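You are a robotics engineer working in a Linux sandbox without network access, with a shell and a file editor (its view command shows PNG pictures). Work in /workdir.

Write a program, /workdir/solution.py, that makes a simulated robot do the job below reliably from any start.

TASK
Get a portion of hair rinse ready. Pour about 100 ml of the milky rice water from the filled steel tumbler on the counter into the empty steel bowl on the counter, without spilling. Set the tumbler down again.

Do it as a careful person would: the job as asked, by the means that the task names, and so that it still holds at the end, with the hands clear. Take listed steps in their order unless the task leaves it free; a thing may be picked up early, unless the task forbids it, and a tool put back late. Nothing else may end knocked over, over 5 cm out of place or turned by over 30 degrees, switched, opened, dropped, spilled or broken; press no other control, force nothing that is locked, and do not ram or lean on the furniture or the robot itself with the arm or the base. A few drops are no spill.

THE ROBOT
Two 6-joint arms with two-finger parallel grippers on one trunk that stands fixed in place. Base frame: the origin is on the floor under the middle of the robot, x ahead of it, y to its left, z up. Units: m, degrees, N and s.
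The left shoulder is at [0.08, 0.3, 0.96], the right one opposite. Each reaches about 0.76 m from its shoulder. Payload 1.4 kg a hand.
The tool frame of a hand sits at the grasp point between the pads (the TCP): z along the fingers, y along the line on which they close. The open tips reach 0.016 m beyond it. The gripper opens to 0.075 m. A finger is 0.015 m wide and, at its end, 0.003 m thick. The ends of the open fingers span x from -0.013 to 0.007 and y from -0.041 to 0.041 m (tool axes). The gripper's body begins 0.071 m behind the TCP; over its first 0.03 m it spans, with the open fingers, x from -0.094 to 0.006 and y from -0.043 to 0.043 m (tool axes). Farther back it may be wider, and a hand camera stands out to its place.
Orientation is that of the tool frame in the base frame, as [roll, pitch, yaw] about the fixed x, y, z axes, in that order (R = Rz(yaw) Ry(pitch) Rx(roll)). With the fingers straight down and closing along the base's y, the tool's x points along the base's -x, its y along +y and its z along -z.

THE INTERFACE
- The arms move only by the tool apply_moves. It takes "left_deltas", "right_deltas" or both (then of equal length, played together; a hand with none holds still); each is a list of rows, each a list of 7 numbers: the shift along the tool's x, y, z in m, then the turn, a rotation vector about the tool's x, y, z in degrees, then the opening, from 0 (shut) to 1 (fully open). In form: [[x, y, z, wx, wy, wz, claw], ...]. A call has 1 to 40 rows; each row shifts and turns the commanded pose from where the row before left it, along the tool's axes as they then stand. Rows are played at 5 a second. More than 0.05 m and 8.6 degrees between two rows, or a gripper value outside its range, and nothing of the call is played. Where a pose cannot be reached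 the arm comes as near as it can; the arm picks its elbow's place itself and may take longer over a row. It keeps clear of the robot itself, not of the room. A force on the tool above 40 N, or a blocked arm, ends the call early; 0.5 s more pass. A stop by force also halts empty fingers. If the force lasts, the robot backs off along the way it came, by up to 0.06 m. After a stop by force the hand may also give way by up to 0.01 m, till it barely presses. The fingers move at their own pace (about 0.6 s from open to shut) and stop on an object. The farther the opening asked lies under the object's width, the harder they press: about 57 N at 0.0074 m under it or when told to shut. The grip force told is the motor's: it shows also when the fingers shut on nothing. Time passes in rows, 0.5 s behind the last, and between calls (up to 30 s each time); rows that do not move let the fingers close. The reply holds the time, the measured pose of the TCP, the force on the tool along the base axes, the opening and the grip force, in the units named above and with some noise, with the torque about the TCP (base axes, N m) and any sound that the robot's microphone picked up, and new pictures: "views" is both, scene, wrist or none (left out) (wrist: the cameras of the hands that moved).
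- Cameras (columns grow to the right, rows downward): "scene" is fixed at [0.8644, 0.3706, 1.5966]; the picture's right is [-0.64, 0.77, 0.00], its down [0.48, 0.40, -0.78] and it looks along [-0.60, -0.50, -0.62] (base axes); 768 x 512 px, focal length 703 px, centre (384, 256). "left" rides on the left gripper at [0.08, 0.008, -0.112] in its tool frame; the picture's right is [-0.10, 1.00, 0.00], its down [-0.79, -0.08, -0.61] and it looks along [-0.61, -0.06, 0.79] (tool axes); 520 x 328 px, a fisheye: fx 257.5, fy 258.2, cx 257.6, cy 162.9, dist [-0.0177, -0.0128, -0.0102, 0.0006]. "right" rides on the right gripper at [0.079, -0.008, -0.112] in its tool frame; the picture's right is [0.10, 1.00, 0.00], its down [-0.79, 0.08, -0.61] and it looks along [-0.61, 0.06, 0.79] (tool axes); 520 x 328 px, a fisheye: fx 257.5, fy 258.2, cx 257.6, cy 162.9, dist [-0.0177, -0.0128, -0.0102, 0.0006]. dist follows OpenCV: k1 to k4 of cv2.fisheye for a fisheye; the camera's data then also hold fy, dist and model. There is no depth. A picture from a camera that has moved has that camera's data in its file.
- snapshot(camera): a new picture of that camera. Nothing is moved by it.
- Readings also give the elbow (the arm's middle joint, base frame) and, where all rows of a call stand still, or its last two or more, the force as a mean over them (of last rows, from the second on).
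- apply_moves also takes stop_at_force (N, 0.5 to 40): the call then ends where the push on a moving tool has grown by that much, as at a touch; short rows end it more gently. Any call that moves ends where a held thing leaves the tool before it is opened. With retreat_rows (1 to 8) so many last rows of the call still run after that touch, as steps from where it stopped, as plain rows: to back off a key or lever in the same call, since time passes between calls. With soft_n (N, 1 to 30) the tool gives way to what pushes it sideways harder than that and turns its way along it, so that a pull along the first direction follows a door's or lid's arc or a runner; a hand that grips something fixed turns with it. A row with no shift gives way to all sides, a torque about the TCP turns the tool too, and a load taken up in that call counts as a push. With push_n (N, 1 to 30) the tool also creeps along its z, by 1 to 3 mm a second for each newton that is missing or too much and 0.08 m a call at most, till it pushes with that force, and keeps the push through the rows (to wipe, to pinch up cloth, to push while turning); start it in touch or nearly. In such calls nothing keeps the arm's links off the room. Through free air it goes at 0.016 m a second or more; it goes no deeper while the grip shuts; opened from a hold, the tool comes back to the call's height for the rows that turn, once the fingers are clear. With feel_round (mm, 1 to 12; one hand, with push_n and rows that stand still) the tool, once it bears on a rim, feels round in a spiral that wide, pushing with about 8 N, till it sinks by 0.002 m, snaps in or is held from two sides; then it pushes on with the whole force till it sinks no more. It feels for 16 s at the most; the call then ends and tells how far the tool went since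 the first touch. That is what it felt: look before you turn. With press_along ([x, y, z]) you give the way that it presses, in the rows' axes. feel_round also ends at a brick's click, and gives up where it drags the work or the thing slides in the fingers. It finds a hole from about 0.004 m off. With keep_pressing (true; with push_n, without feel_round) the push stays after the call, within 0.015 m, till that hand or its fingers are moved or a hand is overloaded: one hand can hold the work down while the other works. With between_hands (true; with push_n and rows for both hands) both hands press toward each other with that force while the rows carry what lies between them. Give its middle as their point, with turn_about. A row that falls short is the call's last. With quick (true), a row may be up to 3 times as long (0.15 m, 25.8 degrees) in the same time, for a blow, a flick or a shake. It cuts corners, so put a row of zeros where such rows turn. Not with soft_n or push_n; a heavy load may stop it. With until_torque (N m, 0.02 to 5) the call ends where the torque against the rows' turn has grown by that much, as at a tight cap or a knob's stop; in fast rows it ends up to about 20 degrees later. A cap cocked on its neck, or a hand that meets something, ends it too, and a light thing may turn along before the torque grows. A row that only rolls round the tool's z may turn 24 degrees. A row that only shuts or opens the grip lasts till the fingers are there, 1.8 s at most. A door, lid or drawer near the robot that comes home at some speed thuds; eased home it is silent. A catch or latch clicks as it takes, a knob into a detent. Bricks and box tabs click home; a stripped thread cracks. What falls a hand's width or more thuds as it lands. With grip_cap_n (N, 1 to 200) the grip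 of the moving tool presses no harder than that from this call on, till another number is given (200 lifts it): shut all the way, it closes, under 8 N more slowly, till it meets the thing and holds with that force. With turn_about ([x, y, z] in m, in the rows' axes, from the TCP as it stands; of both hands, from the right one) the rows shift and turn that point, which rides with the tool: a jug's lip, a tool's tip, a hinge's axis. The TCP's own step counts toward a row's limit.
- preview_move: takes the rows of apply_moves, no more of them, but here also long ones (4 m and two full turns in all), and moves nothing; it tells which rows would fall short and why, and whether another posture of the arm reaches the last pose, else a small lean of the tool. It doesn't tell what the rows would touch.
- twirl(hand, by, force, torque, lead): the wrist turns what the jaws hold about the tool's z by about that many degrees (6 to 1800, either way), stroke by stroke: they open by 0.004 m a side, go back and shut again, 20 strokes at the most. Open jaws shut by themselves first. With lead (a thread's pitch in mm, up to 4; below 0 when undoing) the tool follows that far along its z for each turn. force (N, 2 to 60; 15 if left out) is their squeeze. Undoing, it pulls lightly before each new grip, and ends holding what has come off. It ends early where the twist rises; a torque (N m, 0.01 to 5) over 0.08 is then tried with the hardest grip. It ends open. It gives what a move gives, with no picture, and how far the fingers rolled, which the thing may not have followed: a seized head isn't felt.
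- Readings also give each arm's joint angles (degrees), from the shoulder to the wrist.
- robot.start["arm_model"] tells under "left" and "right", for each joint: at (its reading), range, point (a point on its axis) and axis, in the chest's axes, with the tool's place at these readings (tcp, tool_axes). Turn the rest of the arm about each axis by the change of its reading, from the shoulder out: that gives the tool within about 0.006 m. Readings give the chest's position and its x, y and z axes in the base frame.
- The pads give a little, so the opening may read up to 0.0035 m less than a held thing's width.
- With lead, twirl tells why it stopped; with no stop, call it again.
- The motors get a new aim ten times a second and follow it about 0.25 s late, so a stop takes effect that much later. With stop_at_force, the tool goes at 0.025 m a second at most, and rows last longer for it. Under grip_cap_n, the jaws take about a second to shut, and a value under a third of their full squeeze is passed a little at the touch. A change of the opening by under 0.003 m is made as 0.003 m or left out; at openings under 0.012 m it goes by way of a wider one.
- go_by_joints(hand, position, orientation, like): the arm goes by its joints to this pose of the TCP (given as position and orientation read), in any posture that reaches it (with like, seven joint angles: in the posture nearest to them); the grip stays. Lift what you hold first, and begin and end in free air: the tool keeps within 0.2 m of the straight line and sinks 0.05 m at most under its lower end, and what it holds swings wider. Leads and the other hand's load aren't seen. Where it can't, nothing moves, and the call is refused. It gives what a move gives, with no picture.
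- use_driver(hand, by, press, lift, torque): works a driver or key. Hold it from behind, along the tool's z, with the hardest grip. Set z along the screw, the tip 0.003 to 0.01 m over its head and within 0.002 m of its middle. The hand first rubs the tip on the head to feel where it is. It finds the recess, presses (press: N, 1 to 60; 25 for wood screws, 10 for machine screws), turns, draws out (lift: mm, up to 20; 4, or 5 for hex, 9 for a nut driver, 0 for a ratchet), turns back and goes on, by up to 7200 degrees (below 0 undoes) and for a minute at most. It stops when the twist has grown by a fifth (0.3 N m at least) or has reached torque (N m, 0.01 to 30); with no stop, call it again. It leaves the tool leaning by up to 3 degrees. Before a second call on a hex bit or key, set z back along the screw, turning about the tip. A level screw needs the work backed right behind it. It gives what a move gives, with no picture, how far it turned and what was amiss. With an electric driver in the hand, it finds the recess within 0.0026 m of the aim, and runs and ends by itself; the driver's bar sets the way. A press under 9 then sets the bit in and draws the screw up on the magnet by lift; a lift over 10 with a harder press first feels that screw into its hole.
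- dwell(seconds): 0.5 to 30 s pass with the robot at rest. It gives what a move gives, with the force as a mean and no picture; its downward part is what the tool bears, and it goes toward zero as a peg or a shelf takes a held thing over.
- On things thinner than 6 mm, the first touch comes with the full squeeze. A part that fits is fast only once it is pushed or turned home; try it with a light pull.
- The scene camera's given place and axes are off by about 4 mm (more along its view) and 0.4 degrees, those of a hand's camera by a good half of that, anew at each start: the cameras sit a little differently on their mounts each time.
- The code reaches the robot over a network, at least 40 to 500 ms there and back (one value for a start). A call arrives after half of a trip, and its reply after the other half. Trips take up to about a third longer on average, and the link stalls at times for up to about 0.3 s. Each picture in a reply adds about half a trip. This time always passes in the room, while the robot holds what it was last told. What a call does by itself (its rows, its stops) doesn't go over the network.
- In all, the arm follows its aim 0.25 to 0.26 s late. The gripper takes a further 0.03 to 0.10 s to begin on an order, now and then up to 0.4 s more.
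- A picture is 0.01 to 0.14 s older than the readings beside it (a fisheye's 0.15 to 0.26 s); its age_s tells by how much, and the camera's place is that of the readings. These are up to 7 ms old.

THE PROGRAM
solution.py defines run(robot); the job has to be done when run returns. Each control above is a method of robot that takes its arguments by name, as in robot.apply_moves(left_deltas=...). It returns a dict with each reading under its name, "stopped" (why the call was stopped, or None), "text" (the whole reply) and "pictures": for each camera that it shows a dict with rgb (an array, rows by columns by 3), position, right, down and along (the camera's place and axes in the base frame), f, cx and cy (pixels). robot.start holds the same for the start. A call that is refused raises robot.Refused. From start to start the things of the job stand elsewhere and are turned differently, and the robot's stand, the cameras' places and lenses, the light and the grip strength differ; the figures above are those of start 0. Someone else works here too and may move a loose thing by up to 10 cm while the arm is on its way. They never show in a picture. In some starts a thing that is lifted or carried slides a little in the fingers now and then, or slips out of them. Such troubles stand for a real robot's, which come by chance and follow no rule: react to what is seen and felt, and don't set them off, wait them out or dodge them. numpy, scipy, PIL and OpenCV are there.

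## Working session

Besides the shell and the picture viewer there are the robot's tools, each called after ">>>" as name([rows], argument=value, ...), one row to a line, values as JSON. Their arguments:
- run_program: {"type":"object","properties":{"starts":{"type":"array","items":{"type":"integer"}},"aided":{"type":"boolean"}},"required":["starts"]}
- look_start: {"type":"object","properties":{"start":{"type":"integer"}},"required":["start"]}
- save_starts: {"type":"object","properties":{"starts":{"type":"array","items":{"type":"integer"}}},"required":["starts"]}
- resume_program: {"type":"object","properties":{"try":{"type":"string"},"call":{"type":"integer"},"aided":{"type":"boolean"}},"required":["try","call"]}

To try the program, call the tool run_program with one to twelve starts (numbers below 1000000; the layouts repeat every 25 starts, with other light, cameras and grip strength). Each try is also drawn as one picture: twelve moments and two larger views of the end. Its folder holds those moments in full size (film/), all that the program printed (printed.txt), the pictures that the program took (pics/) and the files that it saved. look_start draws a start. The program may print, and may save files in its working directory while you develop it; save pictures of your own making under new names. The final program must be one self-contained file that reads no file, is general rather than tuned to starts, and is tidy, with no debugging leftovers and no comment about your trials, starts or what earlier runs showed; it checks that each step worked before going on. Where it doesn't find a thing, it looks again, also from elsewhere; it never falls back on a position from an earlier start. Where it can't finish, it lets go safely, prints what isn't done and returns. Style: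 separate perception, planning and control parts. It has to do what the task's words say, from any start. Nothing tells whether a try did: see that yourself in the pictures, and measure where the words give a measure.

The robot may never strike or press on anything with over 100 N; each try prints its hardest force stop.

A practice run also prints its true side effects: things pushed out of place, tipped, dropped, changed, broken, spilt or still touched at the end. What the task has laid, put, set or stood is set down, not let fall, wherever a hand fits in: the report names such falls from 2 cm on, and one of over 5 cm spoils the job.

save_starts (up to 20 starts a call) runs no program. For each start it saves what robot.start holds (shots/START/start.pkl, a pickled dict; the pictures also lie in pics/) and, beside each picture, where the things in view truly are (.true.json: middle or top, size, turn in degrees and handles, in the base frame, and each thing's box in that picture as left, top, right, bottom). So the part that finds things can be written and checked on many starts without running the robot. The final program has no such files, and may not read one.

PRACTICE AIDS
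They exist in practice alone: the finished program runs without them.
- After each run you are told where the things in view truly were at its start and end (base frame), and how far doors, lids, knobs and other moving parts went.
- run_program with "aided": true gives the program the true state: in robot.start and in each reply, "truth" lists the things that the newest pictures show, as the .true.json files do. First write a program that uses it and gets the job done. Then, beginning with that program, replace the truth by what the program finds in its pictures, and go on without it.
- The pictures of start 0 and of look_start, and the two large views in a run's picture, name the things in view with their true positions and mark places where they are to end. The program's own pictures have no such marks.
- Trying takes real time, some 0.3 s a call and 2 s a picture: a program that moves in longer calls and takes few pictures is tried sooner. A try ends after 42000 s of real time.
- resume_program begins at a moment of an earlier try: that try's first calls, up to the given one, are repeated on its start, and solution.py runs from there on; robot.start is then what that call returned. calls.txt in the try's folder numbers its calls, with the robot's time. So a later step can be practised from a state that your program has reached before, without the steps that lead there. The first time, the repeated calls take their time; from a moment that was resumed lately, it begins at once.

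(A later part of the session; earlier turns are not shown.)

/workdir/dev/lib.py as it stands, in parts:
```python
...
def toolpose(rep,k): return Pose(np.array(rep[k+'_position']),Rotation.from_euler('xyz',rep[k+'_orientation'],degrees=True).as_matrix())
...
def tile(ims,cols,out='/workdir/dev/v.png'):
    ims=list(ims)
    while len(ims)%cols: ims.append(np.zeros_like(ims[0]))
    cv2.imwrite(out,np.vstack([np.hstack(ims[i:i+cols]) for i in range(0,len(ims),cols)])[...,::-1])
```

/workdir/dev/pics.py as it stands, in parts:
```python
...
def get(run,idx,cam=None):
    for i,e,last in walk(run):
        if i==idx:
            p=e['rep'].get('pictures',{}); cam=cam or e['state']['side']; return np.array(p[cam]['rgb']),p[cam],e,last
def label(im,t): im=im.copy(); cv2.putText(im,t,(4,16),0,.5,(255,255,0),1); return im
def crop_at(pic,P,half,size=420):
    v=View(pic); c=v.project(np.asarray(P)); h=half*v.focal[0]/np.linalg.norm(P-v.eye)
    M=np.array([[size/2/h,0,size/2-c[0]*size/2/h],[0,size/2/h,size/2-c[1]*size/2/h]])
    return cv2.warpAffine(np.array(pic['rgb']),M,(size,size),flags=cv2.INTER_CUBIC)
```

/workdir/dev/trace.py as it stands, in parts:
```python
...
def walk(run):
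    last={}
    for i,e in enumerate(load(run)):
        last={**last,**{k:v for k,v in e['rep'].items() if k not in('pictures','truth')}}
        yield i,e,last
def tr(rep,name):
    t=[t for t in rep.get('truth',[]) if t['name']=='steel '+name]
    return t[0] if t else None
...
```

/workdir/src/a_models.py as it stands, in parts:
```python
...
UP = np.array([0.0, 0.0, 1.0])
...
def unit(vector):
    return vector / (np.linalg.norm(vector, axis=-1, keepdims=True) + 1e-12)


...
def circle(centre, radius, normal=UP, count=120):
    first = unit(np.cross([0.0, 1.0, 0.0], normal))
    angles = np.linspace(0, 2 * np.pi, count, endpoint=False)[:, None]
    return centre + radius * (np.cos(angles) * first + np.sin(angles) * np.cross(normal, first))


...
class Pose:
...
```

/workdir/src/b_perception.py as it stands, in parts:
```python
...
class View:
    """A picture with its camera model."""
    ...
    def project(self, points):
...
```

```bash
cd /workdir; cat src/c_planning.py
```

```text
# ======================================================================================
# Planning
# ======================================================================================

SIDES = {"right": 1, "left": -1}
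JOINT_LOW = np.array([-148.0, -88.0, 2.0, -88.0, 2.0, -118.0])
JOINT_HIGH = np.array([173.0, 118.0, 175.0, 88.0, 178.0, 118.0])
LEVEL_HAND = np.array([[0.0, 0.0, 1.0], [0.0, 1.0, 0.0], [-1.0, 0.0, 0.0]])
ENOUGH_MARGIN = 0.012
LEAST_MARGIN = 0.004
GRASP_PITCH = 28.0
GRASP_DEPTH = 0.044
GRASP_SHORT = 0.005
STAND_OFF = 0.06
LIP_SETBACK = 0.022
RIM_CLEARANCE = 0.016
CARRY_CLEARANCE = 0.032


def arm_base(side):
    return np.array([0.06, -0.3 * SIDES[side], 0.96])


def reach_margin(side, position, axes):
    """Room left to full stretch or to a joint's limit (1.5 mm a degree), for stacks of poses."""
    wrist = position - 0.166 * axes[..., 2] - 0.044 * axes[..., 0] - arm_base(side)
    swing = np.arctan2(wrist[..., 1], wrist[..., 0])
    local = np.swapaxes(turn(UP, np.degrees(swing)), -1, -2) @ axes
    slope = np.arctan2(-local[..., 2, 2], local[..., 0, 2])
    upward = np.sin(slope)[..., None] * local[..., 0, :] + np.cos(slope)[..., None] * local[..., 2, :]
    out = np.hypot(wrist[..., 0], wrist[..., 1]) - 0.02 - 0.074 * np.cos(slope)
    up = wrist[..., 2] + 0.074 * np.sin(slope)
    upper, fore, stretch = 0.264, np.hypot(0.245, 0.06), np.hypot(out, up)
    bend = np.arccos(np.clip((stretch ** 2 - upper ** 2 - fore ** 2) / (2 * upper * fore), -1, 1))
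    shoulder = np.arctan2(out, up) - np.arctan2(fore * np.sin(bend), upper + fore * np.cos(bend))
    elbow = bend + np.arctan2(0.06, 0.245)
    mirror = SIDES[side]
    joints = np.degrees(np.stack([mirror * swing, shoulder, elbow, slope - shoulder - elbow + np.pi / 2,
                                  np.pi / 2 - mirror * np.arcsin(np.clip(local[..., 1, 2], -1, 1)),
                                  mirror * np.arctan2(upward[..., 1], -upward[..., 0])], -1))
    to_limits = np.minimum(joints - JOINT_LOW, JOINT_HIGH - joints).min(-1)
    return np.minimum(0.0015 * to_limits, upper + fore - stretch)


def path_margin(side, path):
    return reach_margin(side, np.array([pose.position for pose in path]),
                        np.array([pose.axes for pose in path])).min()


def hand_axes(heading, pitch, roll=0.0):
    """Tool axes for fingers that point this way; unrolled, the camera is underneath."""
    return turn(UP, heading) @ turn([0, 1, 0], pitch) @ turn([1, 0, 0], roll) @ LEVEL_HAND


def straight_path(start, end, speed=0.12, turn_speed=30.0):
    """Poses at 5 a second that set out and arrive gently."""
    distance, angle = start.gap(end)
    count = max(2, int(np.ceil(7.5 * max(distance / speed, angle / turn_speed))))
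    return [start.toward(end, share * share * (3 - 2 * share)) for share in np.arange(1, count + 1) / count]


def ready_pose(side, heading):
    """High up and drawn in."""
    return Pose(arm_base(side) + 0.28 * direction(heading) + 0.14 * UP, hand_axes(heading, 60.0))


def parked_pose(side):
    return ready_pose(side, -35.0 * SIDES[side])


def free_route(side, start, end):
    """A path for the empty hand that the arm can follow and that stays above the vessels."""
    def lowest(pose):
        return pose.carry(hand_points())[:, 2].min()

    floor = min(TUMBLER.top + 0.03, lowest(start), lowest(end)) - 0.005
    first, last = (ready_pose(side, heading_of(pose.position - arm_base(side))) for pose in (start, end))
    hump = start.toward(end, 0.5).shifted(0.03 * UP)
    for stops in ([], [hump], [first], [last], [first, last]):
        poses = [start, *stops, end]
        path = [pose for a, b in zip(poses, poses[1:]) for pose in straight_path(a, b, 0.2, 38.0)]
        if path_margin(side, path) > 0.002 and min(map(lowest, path)) > floor:
            return path
    raise Trouble("there is no way for the hand to its next place")


def viewpoint(side, camera, target, elevation, distance):
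    """A hand pose whose camera looks down on the target about so steeply, from about so far."""
    spots = np.radians([(0, 10), (0, 17), (-15, 17), (15, 17), (-28, 14), (28, 14), (-36, 8), (36, 8)])
    rays = np.c_[np.sin(spots[:, 0]) * np.cos(spots[:, 1]), -np.sin(spots[:, 1]),
                 np.cos(spots[:, 0]) * np.cos(spots[:, 1])] @ camera.axes.T
    veer, pitch, roll, spot, farther = np.array(list(product(
        (-15, 0, 15), range(10, 91, 5), range(-100, 101, 25), range(len(spots)), (0, 0.02, 0.04, 0.07, 0.11)))).T
    axes = hand_axes(heading_of(target - arm_base(side)) + veer, pitch, roll)
    sight = np.einsum("nij,nj->ni", axes, rays[spot.astype(int)])
    position = target - (distance + farther)[:, None] * sight - axes @ camera.position
    lowest = position[:, 2] + (axes[:, 2] @ hand_points().T).min(1)
    cost = (np.abs(np.degrees(np.arcsin(-sight[:, 2])) - elevation) + 120 * farther + 0.06 * np.abs(roll)
            + 0.05 * np.abs(veer) + 3 * np.abs(spots[spot.astype(int), 0]))
    cost[(reach_margin(side, position, axes) < 0.02) | (lowest < TUMBLER.top + 0.038)] = np.inf
    best = np.argmin(cost)
    if np.isinf(cost[best]):
        raise Trouble("the camera cannot be brought to look there")
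    return Pose(position[best], axes[best])


def grasp_pose(tumbler, heading):
    """From the side, with the camera between hand and counter."""
    return Pose(tumbler - GRASP_DEPTH * UP - GRASP_SHORT * direction(heading), hand_axes(heading, GRASP_PITCH))


def upright_axes(mouth, heading):
    """Tool axes that keep the tumbler upright; mouth is its rim in the tool frame."""
    axes = align(mouth.normal, UP)
    return turn(UP, heading - heading_of(axes[:, 2])) @ axes


def standing_pose(mouth, tumbler, heading):
    axes = upright_axes(mouth, heading)
    return Pose(tumbler - axes @ mouth.centre, axes)


def sighting_pose(tumbler, heading):
    """On the way to the grasp, the last pose from which the whole rim shows."""
    return Pose(tumbler + 0.065 * UP - 0.06 * direction(heading), hand_axes(heading, 40.0))


def backed_off(grasp, rise=0.0):
    return grasp.shifted(rise * UP - STAND_OFF * direction(heading_of(grasp.axes[:, 2])))


def lifted(grasp):
    """So high that the tumbler passes over the bowl, and a little nearer to the robot."""
    return grasp.shifted((BOWL.height + CARRY_CLEARANCE) * UP - 0.015 * direction(heading_of(grasp.axes[:, 2])))


def bowl_clearance(points, bowl):
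    return np.hypot(np.maximum(spacing(points, bowl) - BOWL.radius, 0), np.maximum(points[:, 2] - bowl[2], 0)).min()


def plan_grasp(side, tumbler, bowl):
    """The best heading from which to take or put down the tumbler, and the margin that it leaves."""
    corners = hand_points()
    hand = np.vstack([corners, (corners[:, None] + corners).reshape(-1, 3)[::3] / 2])
    options = []
    for veer in range(-60, 61, 10):
        heading = heading_of(tumbler - arm_base(side)) + veer
        grasp = grasp_pose(tumbler, heading)
        low = [grasp, grasp.toward(backed_off(grasp), 0.5), backed_off(grasp)]
        reach = path_margin(side, [*low, backed_off(grasp, 0.1), lifted(grasp), sighting_pose(tumbler, heading)])
        clearance = min(bowl_clearance(pose.carry(hand), bowl) for pose in low)
        margin = min(reach, clearance - 0.003, 0.03)
        options.append((margin - 0.0001 * abs(veer), margin, heading))
    _, margin, heading = max(options)
    return heading, margin


@dataclass(frozen=True)
class Pour:
    """A way to pour: where the hand points, and how far aside from that the tumbler tips."""
    heading: float
    aside: float

    def pose(self, mouth, bowl, tilt, high=0.0):
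        """The hand's pose at this tilt.

        With high at 0 the lip is as low over the bowl as is safe. At 1 the hand is drawn back
        to where its camera sees the bowl, and clears the bowl wherever that stands.
        """
        onward = direction(self.heading + self.aside)
        tipping = turn(np.cross(UP, onward), tilt)
        axes = tipping @ upright_axes(mouth, self.heading)
        lip = axes @ mouth.centre + LIP_RADIUS * tipping @ onward
        position = bowl - LIP_SETBACK * onward - lip
        points = position + np.vstack([tumbler_points(mouth), hand_points(0.062)]) @ axes.T
        outside = np.maximum(spacing(points, bowl) - BOWL.radius - 0.008, 0)
        low_lift = np.max(bowl[2] + np.maximum(RIM_CLEARANCE - outside, -0.02) - points[:, 2])
        high_lift = bowl[2] + CARRY_CLEARANCE - points[:, 2].min()
        drawn_back = -0.03 * direction(self.heading) - 0.025 * onward + (high_lift - low_lift) * UP
        return Pose(position + low_lift * UP + high * drawn_back, axes)


def nominal_mouth():
    grasp = grasp_pose(np.zeros(3), 0.0)
    return Rim(grasp.local(np.zeros(3)), UP @ grasp.axes)


def pour_tilts(held, keep):
    """The tilts at which to look for the bowl, to come down over it, and to stop."""
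    onset = tilt_keeping(held)
    return float(np.clip(onset - 15, 0, 32)), onset - 7, tilt_keeping(keep)


def plan_pour(side, mouth, bowl, tilts, like=None):
    """The best way to pour with this arm, and the margin that it leaves.

    The tumbler tips sideways and forward, so that the stream passes in front of the fingers
    and the hand's camera sees the bowl.
    """
    options = []
    for veer, aside in product(range(-40, 41, 10), (-72, -60, -48, 48, 60, 72)):
        pour = Pour(heading_of(bowl - arm_base(side)) + veer, aside)
        poses = [pour.pose(mouth, bowl, tilt) for tilt in np.linspace(tilts[1], tilts[2] + 4, 3)]
        margin = min(path_margin(side, [pour.pose(mouth, bowl, tilts[0], high=1), *poses]), 0.03)
        awkward = abs(veer) + 5 * abs(abs(aside) - 60) + 10 * (aside * SIDES[side] < 0)
        if like is not None:
            awkward += abs(pour.heading - like.heading) + abs(aside - like.aside)
        options.append((margin - 0.0001 * awkward, margin, pour))
    _, margin, pour = max(options, key=lambda option: option[0])
    return pour, margin


def plan_arms(tumbler, bowl, tilts):
    """Which arm takes the tumbler, and None if it also pours, else where it leaves it for the other."""
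    grasps = {side: plan_grasp(side, tumbler, bowl)[1] for side in SIDES}
    pours = {side: plan_pour(side, nominal_mouth(), bowl, tilts)[1] for side in SIDES}
    side = max(SIDES, key=lambda each: min(grasps[each], pours[each]) - 0.01 * spacing(tumbler, arm_base(each)))
    direct = min(grasps[side], pours[side])
    taker, pourer = max(SIDES, key=grasps.get), max(SIDES, key=pours.get)
    if direct < ENOUGH_MARGIN and taker != pourer:
        onward = unit((bowl - tumbler) * [1, 1, 0])
        spots = [tumbler + way * onward for way in np.arange(0, max(spacing(tumbler, bowl) - 0.15, 0.001), 0.02)]
        margins = [min(plan_grasp(each, spot, bowl)[1] for each in SIDES) for spot in spots]
        if min(max(margins), grasps[taker], pours[pourer]) > max(direct, LEAST_MARGIN):
            return taker, spots[np.argmax(margins)]
    if direct < LEAST_MARGIN:
        raise Trouble("the vessels are out of reach")
    return side, None


def plan_setting_down(side, wanted, bowl):
    """The free place nearest to the wanted one, no nearer to the counter's edge, and the heading for it."""
    offsets = sorted(product((0, 0.03, 0.06), np.arange(-0.1, 0.101, 0.02), (0,)), key=np.linalg.norm)
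    for spot in wanted + np.array(offsets):
        if spacing(spot, bowl) > BOWL.radius + TUMBLER.radius + 0.005:
            heading, margin = plan_grasp(side, spot, bowl)
            if margin > LEAST_MARGIN:
                return spot, heading
    return wanted, plan_grasp(side, wanted, bowl)[0]
```

```bash
cd /workdir; cat src/d_control.py
```

```text
# ======================================================================================
# Control
# ======================================================================================

class Dropped(Trouble):
    """The tumbler has left the hand."""


class Arm:
    """One arm. Its poses and pictures are corrected for how far the hand truly leans from its reading."""

    def __init__(self, robot, side):
        self.robot, self.side = robot, side
        self.readings = dict(robot.start)
        self.lean = np.eye(3)
        self.aim = self.pose
        self.claw = 1.0
        view = View(robot.start["pictures"][side])
        self.camera = Pose(self.aim.local(view.eye), self.aim.axes.T @ view.axes)

    @property
    def pose(self):
        axes = Rotation.from_euler("xyz", self.readings[f"{self.side}_orientation"], degrees=True).as_matrix()
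        return Pose(np.array(self.readings[f"{self.side}_position"]), self.lean @ axes)

    @property
    def opening(self):
        return self.readings[f"{self.side}_width"]

    def relean(self, rotation):
        self.lean = rotation @ self.lean
        self.aim = Pose(self.aim.position, rotation @ self.aim.axes)

    def level_by(self, rim):
        """Take a standing vessel's rim as level; gives where its centre then lies."""
        rotation = align(rim.normal, UP)
        self.relean(rotation)
        return self.pose.position + rotation @ (rim.centre - self.pose.position)

    def as_read(self, pose):
        return Pose(pose.position, self.lean.T @ pose.axes)

    def allowing_for_lag(self, target):
        """The aim that brings the hand to the target if it trails its aim as it does now."""
        pose = self.pose
        return Pose(target.position + self.aim.position - pose.position, self.aim.axes @ pose.axes.T @ target.axes)

    def follow(self, path, rest=2):
        """Play a path of aims, five a second, and rest at its end for so many rows."""
        path = list(path) + [path[-1]] * rest
        if path_margin(self.side, [self.as_read(pose) for pose in path]) < 0.0005:
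            raise Trouble("a move is out of the arm's reach")
        for first in range(0, len(path), 40):
            poses = [self.aim] + path[first:first + 40]
            rows = [[*a.local(b.position), *Rotation.from_matrix(a.axes.T @ b.axes).as_rotvec(degrees=True), self.claw]
                    for a, b in zip(poses, poses[1:])]
            reply = self.robot.apply_moves(**{f"{self.side}_deltas": np.array(rows).tolist()})
            self.readings.update(reply)
            self.aim = poses[-1]
            if reply["stopped"]:
                self.aim = self.pose
                raise Trouble(f"the arm was stopped: {reply['stopped']}")

    def move(self, target, speed=0.1, exact=False, rest=2):
        """Go straight to a pose; with exact, allow for the lag."""
        aim = self.allowing_for_lag(target) if exact else target
        self.follow(straight_path(self.aim, aim, speed), rest)

    def travel(self, target):
        """Go to a pose with the empty hand, above the vessels."""
        route = free_route(self.side, self.as_read(self.aim), self.as_read(target))
        self.follow([Pose(pose.position, self.lean @ pose.axes) for pose in route])

    def grip(self, claw):
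        self.claw = claw
        self.follow([self.aim], rest=5)

    def look(self):
        """A picture from the hand's camera, without the hand itself."""
        view = View(self.robot.snapshot(camera=self.side)["pictures"][self.side])
        view.swing(self.lean, self.pose.position)
        view.hide_hand(self.pose, self.opening)
        return view


@dataclass
class Hold:
    """How the tumbler lies in the hand, and where it was taken from."""
    mouth: Rim
    opening: float
    home: np.ndarray
    lean: np.ndarray


class Job:
    TOLERANCE = 7.0
    SWEEP = [(0.5, 0.1), (0.5, -0.15), (0.5, 0.3), (0.5, -0.38), (0.64, 0.1), (0.64, -0.15)]

    def __init__(self, robot):
        self.robot = robot
        self.arms = {side: Arm(robot, side) for side in SIDES}
        self.arm = None
        self.places = {}
        self.scene_sights = {}
        self.scene_error = np.zeros(3)
        self.ruled_out = []
        self.hold = None
        self.held = None
        self.poured = 0.0
        self.stop_tilt = None
        self.extra_tilt = 0.7

    # ---- the job as a whole ----

    def perform(self):
        self.raise_arms()
        trouble = None
        for _ in range(8):
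            try:
                if self.advance():
                    self.use(None)
                    return
            except Trouble as latest:
                trouble = latest
                print(f"Starting over: {trouble}.")
                self.make_safe()
        raise trouble or Trouble("the portion stays short")

    def advance(self):
        """Gauge the tumbler; unless the portion is complete, take it, pour and put it down."""
        for vessel in (BOWL, TUMBLER):
            if vessel not in self.places:
                self.seek(vessel)
        if self.stop_tilt is not None:
            self.gauge()
        if self.poured > PORTION - self.TOLERANCE:
            return True
        self.use(self.choose_arm()[0])
        self.inspect(BOWL, 42, 0.27)
        if self.held is None:
            self.gauge()
        else:
            self.inspect(TUMBLER, 42, 0.21)
        if self.held < 5:
            raise Trouble("the tumbler is empty")
        side, handover = self.choose_arm()
        if side != self.arm.side:
            self.use(side)
            self.inspect(TUMBLER, 42, 0.21)
        self.take()
        if handover is None:
            self.pour()
        self.put_down(handover)
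        return False

    def tilts(self):
        held = 150.0 if self.held is None else self.held
        look, low, stop = pour_tilts(held, max(held - PORTION + self.poured, 0))
        return look, low, stop + self.extra_tilt

    def choose_arm(self):
        return plan_arms(self.places[TUMBLER], self.places[BOWL], self.tilts())

    def raise_arms(self):
        for side, arm in self.arms.items():
            arm.move(arm.aim.shifted(max(TUMBLER.top + 0.015 - arm.aim.position[2], 0) * UP), rest=0)
            arm.travel(parked_pose(side))

    def use(self, side):
        """Make this arm the working one, and park the other."""
        if self.arm is not None and self.arm.side != side:
            self.arm.travel(parked_pose(self.arm.side))
        self.arm = self.arms.get(side)

    def make_safe(self):
        """After trouble: the tumbler on the counter, the hand open and above the vessels."""
        if self.arm is None:
            return
        if self.hold is not None:
            try:
                self.put_down()
            except Dropped:
                pass
        if self.arm.claw < 1:
            self.arm.move(self.arm.pose.shifted(max(TUMBLER.top + 0.06 - self.arm.pose.position[2], 0) * UP))
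            self.arm.grip(1.0)
        elif self.arm.pose.position[2] < TUMBLER.top + 0.02:
            self.back_away()

    # ---- finding and gauging ----

    def scan_scene(self):
        """Note where the fixed camera shows the vessels; gives those that it shows."""
        view = View(self.robot.snapshot(camera="scene")["pictures"]["scene"])
        shown = {}
        for vessel in (BOWL, TUMBLER) if self.hold is None else (BOWL,):
            for place in scene_places(view, vessel):
                if any(other == vessel and spacing(place, sight) < 0.02 for other, sight in self.ruled_out):
                    continue
                if BOWL not in shown or not lies_within(view, place, shown[BOWL]):
                    shown[vessel] = place
                    break
        for vessel, place in shown.items():
            if vessel not in self.places or spacing(place, self.scene_sights.get(vessel, -place)) > 0.012:
                self.places[vessel] = place + self.scene_error
            self.scene_sights[vessel] = place
        return shown

    def spot(self, view, vessel, near, span):
        """Find a vessel in a picture of the working hand, and note its place; gives its rim or None."""
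        for rim in find_rims(view, vessel, near, span, tip=6.0):
            if vessel is BOWL or BOWL not in self.places or not lies_within(view, rim.centre, self.places[BOWL]):
                self.places[vessel] = self.arm.level_by(rim)
                return rim
        return None

    def seek(self, vessel):
        """Find a vessel anew: with the fixed camera, else with a hand's, from one place after another."""
        last = self.places.pop(vessel, None)
        if vessel in self.scan_scene():
            return
        for x, y in ([] if last is None else [last[:2]]) + self.SWEEP:
            target = np.array([x, y, vessel.top])
            self.use("left" if y > 0 else "right")
            self.arm.travel(viewpoint(self.arm.side, self.arm.camera, target, 50, 0.28))
            if self.spot(self.arm.look(), vessel, target, 0.15) or vessel in self.scan_scene():
                return
        self.ruled_out.clear()
        raise Trouble(f"the {vessel.name} is not to be seen standing on the counter")

    def inspect(self, vessel, elevation, distance):
        """Have a close look at a vessel from above; gives the picture and the rim in it."""
        side = self.arm.side
        for _ in range(4):
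            self.use(side)
            expected = self.places[vessel]
            target = np.r_[expected[:2], vessel.top]
            self.arm.travel(viewpoint(side, self.arm.camera, target, elevation, distance))
            view = self.arm.look()
            rim = self.spot(view, vessel, target, 0.045) or self.spot(view, vessel, target, 0.13)
            if rim is None:
                self.ruled_out.append((vessel, expected - self.scene_error))
                self.seek(vessel)
            elif spacing(self.places[vessel], expected) < 0.035:
                return view, rim
        raise Trouble(f"the {vessel.name} does not show where it is looked for")

    def gauge(self):
        """Read the liquid line in the tumbler, and book what has gone from it in a pour."""
        after_pour = self.stop_tilt is not None
        views = [(66, 0.17), (58, 0.16), (72, 0.19)] if after_pour else [(42, 0.21), (54, 0.17), (47, 0.16), (62, 0.17)]
        evidence = 0.0
        for count, (elevation, distance) in enumerate(views, 1):
            evidence = evidence + liquid_line_evidence(*self.inspect(TUMBLER, elevation, distance))
            depth, distinctness = liquid_depth(evidence)
            if count >= 2 and distinctness > 1.6:
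                break
        held = volume_under(depth)
        print(f"The tumbler holds {held:.0f} ml.")
        if after_pour:
            self.poured += max(self.held - held, 0)
            self.extra_tilt = float(np.clip(self.stop_tilt - tilt_keeping(held), -2, 6))
            self.stop_tilt = None
        self.held = held

    # ---- handling the tumbler ----

    def take(self):
        """Grasp the tumbler from the side and lift it."""
        arm = self.arm
        heading, _ = plan_grasp(arm.side, self.places[TUMBLER], self.places[BOWL])
        expected = self.places[TUMBLER]
        arm.travel(sighting_pose(expected, heading))
        if not self.spot(arm.look(), TUMBLER, expected, 0.025):
            raise Trouble("the tumbler has moved")
        bowl = self.places[BOWL]
        self.scan_scene()
        if spacing(bowl, self.places[BOWL]) > 0.012:
            raise Trouble("the bowl has moved")
        place = self.places[TUMBLER]
        grasp = grasp_pose(place, heading)
        arm.follow(straight_path(arm.aim, backed_off(grasp, 0.07)) +
                   straight_path(backed_off(grasp, 0.07), backed_off(grasp, 0.004)))
        seen, score = fit_tumbler(arm.look(), Rim(place, UP), 0.008, 1.0)
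        if score < 0.5:
            raise Trouble("the tumbler is not in front of the fingers")
        aside = direction(heading + 90)
        place = place + aside * ((seen.centre - place) @ aside)
        grasp = grasp_pose(place, heading)
        arm.move(backed_off(grasp).toward(grasp, 0.25), 0.05, exact=True, rest=0)
        arm.move(backed_off(grasp).toward(grasp, 0.55), 0.05, exact=True, rest=0)
        arm.move(grasp, 0.05, exact=True)
        centre = arm.pose.local(place) * [1, 0, 1]
        normal = UP @ arm.pose.axes
        arm.grip(0.0)
        if not 0.054 < arm.opening < 0.068:
            arm.grip(1.0)
            raise Trouble("the fingers missed the tumbler")
        self.hold = Hold(Rim(centre, normal), arm.opening, place, arm.lean)
        self.carry(straight_path(arm.aim, arm.aim.shifted(0.035 * UP), 0.05))
        self.carry_to(lifted(grasp), 0.07)

    def carry(self, path, rest=2):
        """Follow a path of aims with the tumbler, and feel whether it is still held as before."""
        try:
            self.arm.follow(path, rest)
        finally:
            self.feel_hold()

    def carry_to(self, target, speed=0.1, rest=2):
        self.carry(straight_path(self.arm.aim, self.arm.allowing_for_lag(target), speed, 22.0), rest)

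    def feel_hold(self):
        if self.arm.opening < 0.045:
            self.hold = None
            raise Dropped("the tumbler slipped from the fingers")

    def mouth(self):
        """The held tumbler's rim in the base frame."""
        pose = self.arm.pose
        return Rim(pose.carry(self.hold.mouth.centre), pose.axes @ self.hold.mouth.normal)

    def tilt(self):
        return angle_between(self.mouth().normal, UP)

    def see_bowl(self, span):
        """Find the bowl past the held tumbler; gives how far it is from where it was expected, or None."""
        view = self.arm.look()
        view.hide(tumbler_points(self.mouth()))
        expected = self.places[BOWL]
        rims = find_rims(view, BOWL, expected, span, tip=3.0, tip_freedom=1.5)
        if not rims:
            return None
        pivot = self.arm.pose.position
        self.places[BOWL] = pivot + align(rims[0].normal, UP) @ (rims[0].centre - pivot)
        return np.linalg.norm(self.places[BOWL] - expected)

    def approach_bowl(self, tilts):
        """Carry the tumbler to where the hand's camera has the bowl in view; gives the way to pour."""
        pour = None
        for _ in range(4):
            pour, margin = plan_pour(self.arm.side, self.hold.mouth, self.places[BOWL], tilts, pour)
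            if margin < LEAST_MARGIN:
                raise Trouble("the bowl is out of this arm's reach")
            self.carry_to(pour.pose(self.hold.mouth, self.places[BOWL], tilts[0], high=1))
            offset = self.see_bowl(0.04)
            if offset is None:
                offset = self.see_bowl(0.13)
            if offset is None:
                self.scan_scene()
            elif offset < 0.025:
                return pour
        raise Trouble("the bowl does not show from the carrying hand")

    def tilt_path(self, pour, start, end, rate, high=(0.0, 0.0)):
        """Aims that tilt the tumbler over the bowl at so many degrees a second."""
        shares = np.linspace(0, 1, max(int(np.ceil(5 * abs(end - start) / rate)), 3) + 1)[1:]
        return [self.arm.allowing_for_lag(pour.pose(self.hold.mouth, self.places[BOWL], start + share * (end - start),
                                                    high[0] + share * (high[1] - high[0])))
                for share in shares]

    def pour(self):
        tilts = look, low, stop = self.tilts()
        pour = self.approach_bowl(tilts)
        self.carry_to(pour.pose(self.hold.mouth, self.places[BOWL], low).shifted(0.012 * UP), 0.05)
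        if self.see_bowl(0.02) is None:
            raise Trouble("the bowl is no longer under the tumbler")
        self.carry_to(pour.pose(self.hold.mouth, self.places[BOWL], low), 0.03, rest=0)
        self.stop_tilt = low
        try:
            nearly = max(stop - 5, low + 2)
            self.carry(self.tilt_path(pour, low, nearly, 5.0), rest=0)
            self.carry(self.tilt_path(pour, nearly, stop, 4.0), rest=5)
            if self.tilt() < stop - 0.6:
                self.carry(self.tilt_path(pour, self.tilt(), stop, 2.0), rest=3)
            self.carry([self.arm.aim], rest=4)
        finally:
            if self.hold is not None:
                self.stop_tilt = self.tilt()
                back = self.tilt_path(pour, self.stop_tilt, min(low, self.stop_tilt - 20), 18.0)
                self.carry([pose.shifted(min(0.004 * count, 0.018) * UP) for count, pose in enumerate(back, 1)], rest=7)
        self.carry_to(pour.pose(self.hold.mouth, self.places[BOWL], look, high=1), 0.06, rest=0)

    def put_down(self, wanted=None):
        """Stand the tumbler on the counter, where it came from unless told otherwise, and let go."""
        arm = self.arm
        arm.relean(self.hold.lean @ arm.lean.T)
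        spot, heading = plan_setting_down(arm.side, self.hold.home if wanted is None else wanted, self.places[BOWL])
        standing = standing_pose(self.hold.mouth, spot, heading)
        rise = BOWL.top + CARRY_CLEARANCE - tumbler_points(self.mouth())[:, 2].min()
        if rise > 0.015 and spacing(self.mouth().centre, spot) > 0.03:
            self.carry_to(arm.pose.shifted(rise * UP), rest=0)
        self.carry_to(lifted(standing), rest=0)
        self.carry_to(standing.shifted(0.035 * UP), 0.07, rest=0)
        self.carry_to(standing.shifted(0.01 * UP), 0.04)
        for _ in range(9):
            height = arm.pose.position[2]
            self.carry([arm.aim.shifted(-step * UP) for step in (0.002, 0.004)], rest=1)
            if height - arm.pose.position[2] < 0.0014:
                break
        else:
            raise Trouble("the tumbler does not meet the counter")
        self.places[TUMBLER] = self.mouth().centre
        arm.move(arm.pose, 0.03, rest=0)
        arm.grip(1.0)
        self.hold = None
        self.back_away()

    def back_away(self):
        """Draw the open fingers back from the tumbler, then up."""
        arm = self.arm
        behind = backed_off(arm.aim, 0.01)
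        above = behind.shifted(max(TUMBLER.top + 0.065 - behind.position[2], 0) * UP)
        arm.follow(straight_path(arm.aim, behind, 0.06) + straight_path(behind, above), rest=0)


def run(robot):
    job = Job(robot)
    try:
        job.perform()
        print(f"Done: about {job.poured:.0f} ml are in the bowl, and the tumbler stands on the counter.")
    except (Trouble, robot.Refused) as trouble:
        print(f"Not done: {trouble}. About {job.poured:.0f} ml of {PORTION:.0f} are known to be in the bowl.")
```

```bash
cd /workdir; cat dev/wrap.py dev/build.py dev/lib.py dev/trace.py dev/pics.py; ls runs dev
```

```text
# ---- development logging (not part of the final program) ----
import pickle as _pickle, sys as _sys, traceback as _tb
_LOG=[]
_EXTRA=%EXTRA%
class _Proxy:
    def __init__(s,r): s._r=r; s.start=r.start; s.Refused=r.Refused; s.job=None; _LOG.append(dict(kind='start',tag='start',rep=dict(r.start)))
    def _tag(s):
        f=_sys._getframe(2); n=[]
        while f:
            if f.f_code.co_name in('raise_arms','use','make_safe','scan_scene','seek','inspect','gauge','take','see_bowl','approach_bowl','pour','put_down','back_away','grip'): n.append(f.f_code.co_name)
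            f=f.f_back
        return '/'.join(n[::-1])
    def _state(s):
        j=s.job
        if j is None or j.arm is None: return {}
        a=j.arm; h=j.hold
        return dict(side=a.side,lean=a.lean.copy(),aim=(a.aim.position,a.aim.axes),places={k.name:v.copy() for k,v in j.places.items()},mouth=None if h is None else (h.mouth.centre,h.mouth.normal),held=j.held,poured=j.poured,stop_tilt=j.stop_tilt,extra=j.extra_tilt)
    def apply_moves(s,**kw):
        tag=s._tag(); st=s._state()
        if _EXTRA and (tag in _EXTRA): kw=dict(kw,views=_EXTRA[tag])
        rep=s._r.apply_moves(**kw); _LOG.append(dict(kind='move',tag=tag,kw=kw,rep=dict(rep),state=st)); return rep
    def snapshot(s,**kw):
        tag=s._tag(); st=s._state(); rep=s._r.snapshot(**kw); _LOG.append(dict(kind='snap',tag=tag,kw=kw,rep=dict(rep),state=st)); return rep
_run=run; _init=Job.__init__
def _init2(self,robot):
    _init(self,robot); robot.job=self
Job.__init__=_init2
def run(robot):
    p=_Proxy(robot)
    try: _run(p)
    except Exception: _tb.print_exc(file=_sys.stdout)
    finally:
        _LOG.append(dict(kind='end',tag='end',rep={},state=p._state())); _pickle.dump(_LOG,open('log.pkl','wb'))
import sys,glob
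src=''.join(open(f).read() for f in sorted(glob.glob('/workdir/src/[a-e]_*.py')))
mode=sys.argv[1] if len(sys.argv)>1 else 'final'
if mode!='final':
    extra={'dev':'{}','pics':"{'pour':'both','take':'wrist','take/grip':'wrist','put_down':'wrist','put_down/grip':'wrist'}",'pour':"{'pour':'both'}"}[mode]
    src+=open('/workdir/dev/wrap.py').read().replace('%EXTRA%',extra)
    if len(sys.argv)>2: src+=open(sys.argv[2]).read()
open('/workdir/solution.py','w').write(src)
import sys,pickle,glob,time,json
_src=''.join(open(f).read() for f in sorted(glob.glob('/workdir/src/[a-e]_*.py')))
exec(compile(_src,'sol','exec'))
np.set_printoptions(precision=4,suppress=True,linewidth=200)
def truth(rep,name): return [t for t in rep['truth'] if name in t['name']][0]
def toolpose(rep,k): return Pose(np.array(rep[k+'_position']),Rotation.from_euler('xyz',rep[k+'_orientation'],degrees=True).as_matrix())
def draw(rgb,groups,k=2):
    im=cv2.resize(np.asarray(rgb),None,fx=k,fy=k,interpolation=cv2.INTER_CUBIC)
    for px,col in groups:
        for u in np.reshape(px,(-1,2)): cv2.circle(im,tuple(((u+.5)*k-.5).round().astype(int).tolist()),1,col,-1)
    return im
def tile(ims,cols,out='/workdir/dev/v.png'):
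    ims=list(ims)
    while len(ims)%cols: ims.append(np.zeros_like(ims[0]))
    cv2.imwrite(out,np.vstack([np.hstack(ims[i:i+cols]) for i in range(0,len(ims),cols)])[...,::-1])
from lib import *
def load(run): return pickle.load(open(glob.glob(f'/workdir/runs/{run}')[0]+'/log.pkl','rb'))
def walk(run):
    last={}
    for i,e in enumerate(load(run)):
        last={**last,**{k:v for k,v in e['rep'].items() if k not in('pictures','truth')}}
        yield i,e,last
def tr(rep,name):
    t=[t for t in rep.get('truth',[]) if t['name']=='steel '+name]
    return t[0] if t else None
if __name__=='__main__':
    lo,hi=(int(sys.argv[2]),int(sys.argv[3])) if len(sys.argv)>2 else (0,999)
    for i,e,last in walk(sys.argv[1]):
        st=e.get('state')
        if not st or not lo<=i<=hi or e['kind']=='end': continue
        k=st['side']; P=toolpose(last,k); P=Pose(P.position,st['lean']@P.axes)
        o=f"{i} {last['time_s']:.0f}s {e['tag']} {k[0]} {(P.position*1000).round().astype(int)} w{last[k+'_width']*1000:.1f} Fz{last[k+'_force'][2]:.0f}"
        t=tr(e['rep'],'tumbler')
        if st['mouth'] is not None:
            n=P.axes@st['mouth'][1]; mid=P.carry(st['mouth'][0])-n*.0475; o+=f' tilt {angle_between(n,UP):.1f}'
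            if t: o+=f" true {t['tilt']} dpos {((np.array(t['centre'])-mid)*1000).round().astype(int)}"
        elif t: o+=f" T {t['centre']} {t['tilt']}"
        b=tr(e['rep'],'bowl')
        if b and 'bowl' in st['places']: o+=f" dB {((np.r_[b['centre'][:2],.933]-st['places']['bowl'])*1000).round().astype(int)}"
        if e['rep'].get('stopped'): o+=' STOP '+e['rep']['stopped']
        for key in e['rep']:
            if 'sound' in key or 'heard' in key: o+=f" {key}={e['rep'][key]}"
        print(o)
from trace import *
def get(run,idx,cam=None):
    for i,e,last in walk(run):
        if i==idx:
            p=e['rep'].get('pictures',{}); cam=cam or e['state']['side']; return np.array(p[cam]['rgb']),p[cam],e,last
def label(im,t): im=im.copy(); cv2.putText(im,t,(4,16),0,.5,(255,255,0),1); return im
def crop_at(pic,P,half,size=420):
    v=View(pic); c=v.project(np.asarray(P)); h=half*v.focal[0]/np.linalg.norm(P-v.eye)
    M=np.array([[size/2/h,0,size/2-c[0]*size/2/h],[0,size/2/h,size/2-c[1]*size/2/h]])
    return cv2.warpAffine(np.array(pic['rgb']),M,(size,size),flags=cv2.INTER_CUBIC)
dev:
bird.py
build.py
crop_b.png
crop_t.png
crops.py
exp1.py
exp2.py
exp3.py
explib.py
feas.py
kin.py
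layouts.py
lib.py
per.py
pics.py
sheet.py
sheet0.png
sheet10.png
sheet20.png
sheet30.png
t_bowl.py
t_err.py
t_fing.py
t_hold.py
t_plan.py
t_prof.py
t_rad.py
t_scene.py
t_scene2.py
t_tilt.py
t_unwrap.py
table.py
trace.py
v.png
v0.png
v2.png
wrap.py
zoom.py

runs:
003_start0
003_start4
004_start4
005_start0
005_start20
005_start3
006_start0
006_start1
006_start2
```

```bash
cd /workdir/dev; python3 trace.py 006_start0 0 999; ls ../runs/006_start0 ../runs/006_start0/film; cat ../runs/006_start0/printed.txt
```

```text
6 16s inspect r [ 367  -44 1038] w75.1 Fz-4 T [0.466, -0.148, 0.928] 0 dB [ 1 -3  0]
7 16s inspect r [ 367  -44 1038] w75.1 Fz-4 T [0.466, -0.148, 0.928] 0 dB [ 1 -3  0]
8 18s gauge/inspect r [ 425 -160 1038] w75.1 Fz2 T [0.466, -0.148, 0.928] 0 dB [-1 -4 -4]
9 18s gauge/inspect r [ 425 -160 1038] w75.1 Fz2 T [0.466, -0.148, 0.928] 0 dB [-1 -4 -4]
10 22s gauge/inspect r [ 521 -164 1064] w75.1 Fz-0 T [0.466, -0.148, 0.928] 0 dB [-1 -4 -4]
11 22s gauge/inspect r [ 521 -164 1064] w75.1 Fz-0 T [0.466, -0.148, 0.928] 0 dB [-1 -4 -4]
12 26s take r [ 411 -165 1048] w75.1 Fz2 T [0.466, -0.148, 0.928] 0 dB [-1 -4 -4]
13 26s take r [ 411 -165 1048] w75.1 Fz2 T [0.466, -0.148, 0.928] 0 dB [-1 -4 -4]
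14 26s take/scan_scene r [ 411 -165 1048] w75.1 Fz2 T [0.466, -0.148, 0.928] 0 dB [-1 -4 -4]
15 30s take r [ 411 -167  950] w75.1 Fz3 T [0.466, -0.148, 0.928] 0 dB [-1 -4 -4]
16 30s take r [ 411 -167  950] w75.1 Fz3 T [0.466, -0.148, 0.928] 0 dB [-1 -4 -4]
17 32s take r [ 418 -166  938] w75.1 Fz2 T [0.466, -0.148, 0.928] 0 dB [-1 -4 -4]
18 33s take r [ 433 -161  934] w75.1 Fz-0 T [0.466, -0.148, 0.928] 0 dB [-1 -4 -4]
19 35s take r [ 463 -149  944] w75.1 Fz-1 T [0.466, -0.148, 0.928] 0 dB [-1 -4 -4]
20 37s take/grip r [ 463 -148  944] w64.4 Fz3 T [0.467, -0.15, 0.928] 1 dB [-1 -4 -4]
21 40s take r [ 454 -152  955] w64.4 Fz-4 tilt 3.9 true 4 dpos [-1 -2 -9] dB [-1 -4 -4]
22 42s take r [ 447 -155 1022] w64.4 Fz-4 tilt 0.9 true 1 dpos [ 0 -3 -8] dB [-1 -4 -4]
23 46s pour/approach_bowl r [ 424 -100 1041] w64.4 Fz-2 tilt 31.5 true 31 dpos [ 1 -3 -9] dB [-1 -4 -4]
24 46s pour/approach_bowl/see_bowl r [ 424 -100 1041] w64.4 Fz-2 tilt 31.5 true 31 dpos [ 1 -3 -9] dB [-1 -4 -4]
25 49s pour r [ 446  -55 1019] w64.4 Fz-4 tilt 40.3 true 40 dpos [ 3 -5 -9] dB [-2 -4 -8]
26 49s pour/see_bowl r [ 446  -55 1019] w64.4 Fz-4 tilt 40.3 true 40 dpos [ 3 -5 -9] dB [-2 -4 -8]
27 51s pour r [ 442  -52 1008] w64.4 Fz1 tilt 40.5 true 40 dpos [ 3 -5 -9] dB [ 2 -6 -9]
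28 57s pour r [442 -49 994] w64.4 Fz-3 tilt 64.3 true 64 dpos [ 6 -4 -9] dB [ 2 -6 -9]
29 60s pour r [439 -49 996] w64.4 Fz-2 tilt 70.4 true 70 dpos [ 7 -5 -9] dB [ 2 -6 -9]
30 62s pour r [439 -49 996] w64.4 Fz-2 tilt 70.4 true 70 dpos [ 7 -5 -9] dB [ 2 -6 -9]
31 66s pour r [ 439  -51 1020] w64.4 Fz1 tilt 42.2 true 42 dpos [ 1 -3 -9] dB [ 2 -6 -9]
32 68s pour r [ 422  -96 1032] w64.4 Fz1 tilt 32.0 true 32 dpos [ 0 -2 -8] dB [ 2 -6 -9]
33 71s put_down r [ 446 -155 1028] w64.4 Fz-0 tilt 0.6 true 1 dpos [-1 -1 -8] dB [ 2 -6 -9]
34 73s put_down r [ 465 -149  986] w64.4 Fz2 tilt 1.2 true 2 dpos [ 0 -2 -8] dB [ 2 -6 -9]
35 75s put_down r [ 464 -148  954] w64.4 Fz1 tilt 0.3 true 1 dpos [ 0 -2 -8] dB [ 2 -6 -9]
36 77s put_down r [ 464 -148  951] w64.4 Fz1 tilt 0.3 true 1 dpos [ 1 -2 -8] dB [ 2 -6 -9]
37 78s put_down r [ 465 -148  947] w64.4 Fz2 tilt 0.3 true 1 dpos [ 1 -3 -8] dB [ 2 -6 -9]
38 79s put_down r [ 466 -147  945] w64.4 Fz2 tilt 0.5 true 1 dpos [ 1 -2 -8] dB [ 2 -6 -9]
39 80s put_down r [ 468 -146  945] w64.4 Fz2 tilt 1.2 true 2 dpos [ 2 -2 -8] dB [ 2 -6 -9]
40 82s put_down r [ 468 -146  945] w64.4 Fz-2 tilt 0.7 true 1 dpos [ 1 -3 -8] dB [ 2 -6 -9]
41 84s put_down/grip r [ 469 -146  946] w75.1 Fz-2 tilt 0.7 true 0 dpos [  1  -2 -10] dB [ 2 -6 -9]
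42 87s put_down/back_away r [ 411 -168 1034] w75.1 Fz-3 T [0.473, -0.147, 0.928] 0 dB [ 2 -6 -9]
43 92s gauge/inspect r [ 519 -150 1068] w75.1 Fz-2 T [0.473, -0.147, 0.928] 0 dB [ 2 -6 -9]
44 92s gauge/inspect r [ 519 -150 1068] w75.1 Fz-2 T [0.473, -0.147, 0.928] 0 dB [ 2 -6 -9]
45 100s gauge/inspect r [ 498 -147 1049] w75.1 Fz1 T [0.473, -0.147, 0.928] 0 dB [ 2 -6 -9]
46 100s gauge/inspect r [ 498 -147 1049] w75.1 Fz1 T [0.473, -0.147, 0.928] 0 dB [ 2 -6 -9]
47 103s gauge/inspect r [ 465 -113 1051] w75.1 Fz2 T [0.473, -0.147, 0.928] 0 dB [ 2 -6 -9]
48 103s gauge/inspect r [ 465 -113 1051] w75.1 Fz2 T [0.473, -0.147, 0.928] 0 dB [ 2 -6 -9]
49 111s use r [ 286 -460 1089] w75.1 Fz-2 T [0.473, -0.147, 0.928] 0 dB [ 2 -6 -9]
../runs/006_start0:
calls.txt
film
film.png
log.pkl
pics
printed.txt
solution.py

../runs/006_start0/film:
00_0s.png
01_10s.png
02_22s.png
03_32s.png
04_46s.png
05_51s.png
06_60s.png
07_66s.png
08_73s.png
09_87s.png
10_100s.png
11_111s.png
The tumbler holds 137 ml.
The tumbler holds 41 ml.
Done: about 97 ml are in the bowl, and the tumbler stands on the counter.
```

```bash
cd /workdir/dev; cat > t_pud.py <<'EOF'
from pics import *
run=sys.argv[1]; ims=[]
L=list(walk(run))
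for i,e,last in L:
    p=e['rep'].get('pictures',{})
    if 'scene' in p and e.get('state') and 'bowl' in e['state'].get('places',{}):
        b=tr(e['rep'],'bowl'); P=np.r_[b['centre'][:2],.92] if b else e['state']['places']['bowl']
        ims.append(label(crop_at(p['scene'],P,.15,400),f"{i} {e['tag']} {last['time_s']:.0f}s"))
print(len(ims)); tile(ims[-12:],4)
EOF
python3 t_pud.py 006_start0
```

```text
8
```

View /workdir/dev/v.png

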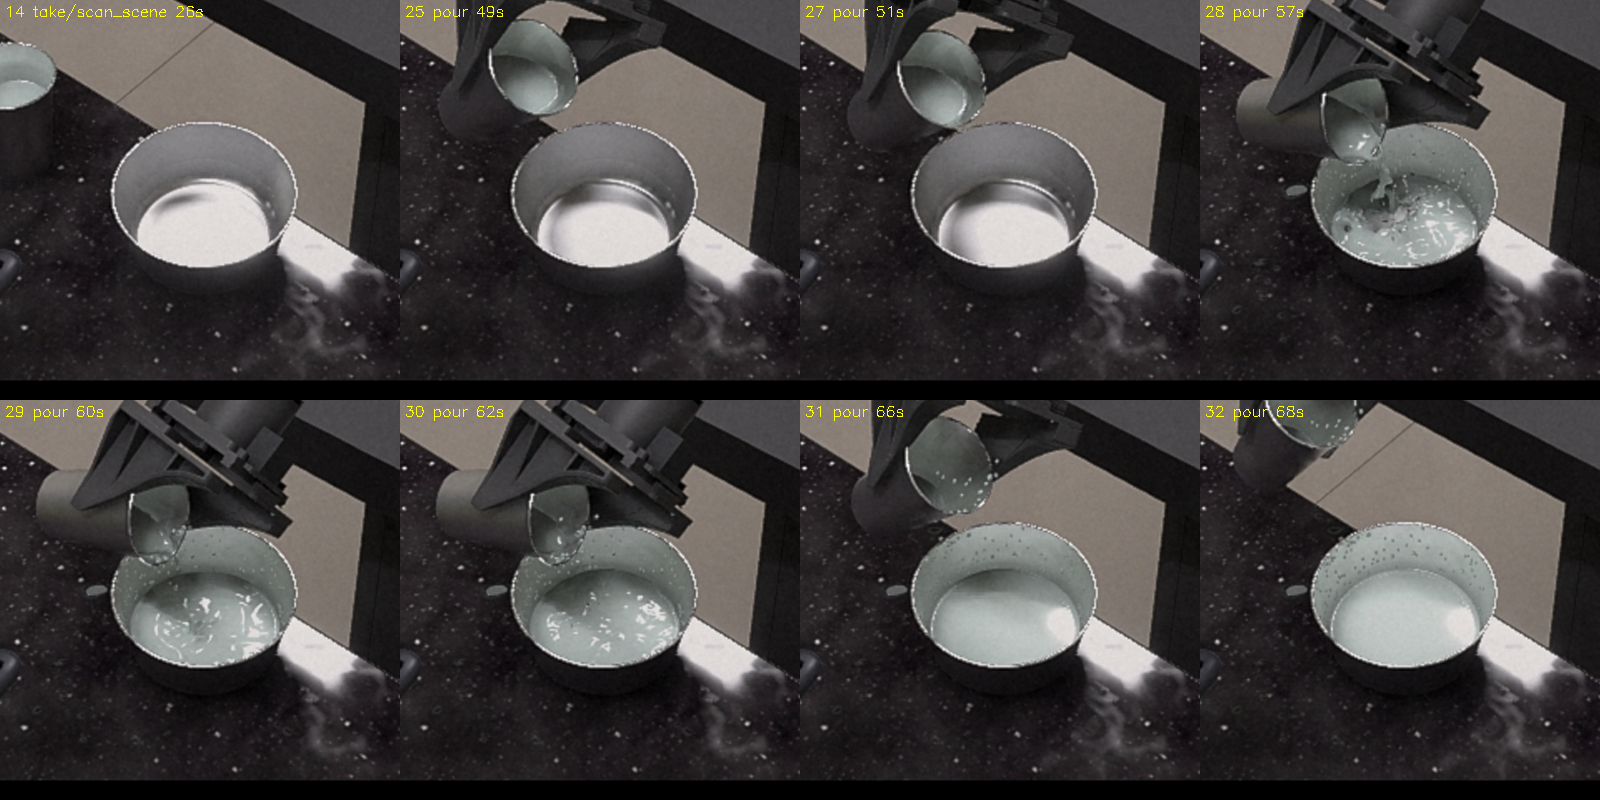

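```bash
cd /workdir/dev; cat > t_pud2.py <<'EOF'
from pics import *
def bird(pic,c,half=.16,n=480,z=.88):
    v=View(pic); t=np.linspace(-half,half,n); X,Y=np.meshgrid(-t,-t,indexing='ij')
    px=v.project(np.stack([c[0]+X,c[1]+Y,np.full_like(X,z)],-1)).astype(np.float32)
    im=cv2.remap(np.array(pic['rgb']),px,None,cv2.INTER_CUBIC); return (255*(im/255.)**.6).astype(np.uint8)
def topx(p,c,half=.16,n=480): return (int((half-(p[1]-c[1]))/(2*half)*n),int((half-(p[0]-c[0]))/(2*half)*n))
ims=[]
for run in sys.argv[1:]:
    L=list(walk(run)); P=[(i,e,l) for i,e,l in L if e['tag']=='pour' and e['kind']=='move']
    i,e,l=P[-1]; b=np.array(tr(e['rep'],'bowl')['centre'])
    first=[e for i,e,l in L if 'scene' in e['rep'].get('pictures',{})][0]
    for pic in (P[0][1]['rep']['pictures']['scene'],e['rep']['pictures']['scene']):
        im=bird(pic,b); cv2.circle(im,topx(b,b),int(.0678/.32*480),(255,255,0),1)
        for i,e2,l in P[1:-2]:
            st=e2['state']; k=st['side']; T=toolpose(l,k); T=Pose(T.position,st['lean']@T.axes)
            n=T.axes@st['mouth'][1]; t=tr(e2['rep'],'tumbler'); c=np.array(t['centre']); on=unit(n*[1,1,0]); dn=unit(np.cross(np.cross(UP,on),n))
            foot=c-n*.0475+dn*.0253; lip=c+n*.0475+dn*.036
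            cv2.circle(im,topx(foot,b),2,(255,0,0),-1); cv2.circle(im,topx(lip,b),2,(0,255,0),-1); cv2.putText(im,str(t['tilt']),topx(foot,b),0,.35,(255,100,100))
        ims.append(label(im,run))
tile(ims[::2]+ims[1::2],len(ims)//2)
EOF
python3 t_pud2.py 006_start0 006_start1 006_start2
```

```text
(no output)
```

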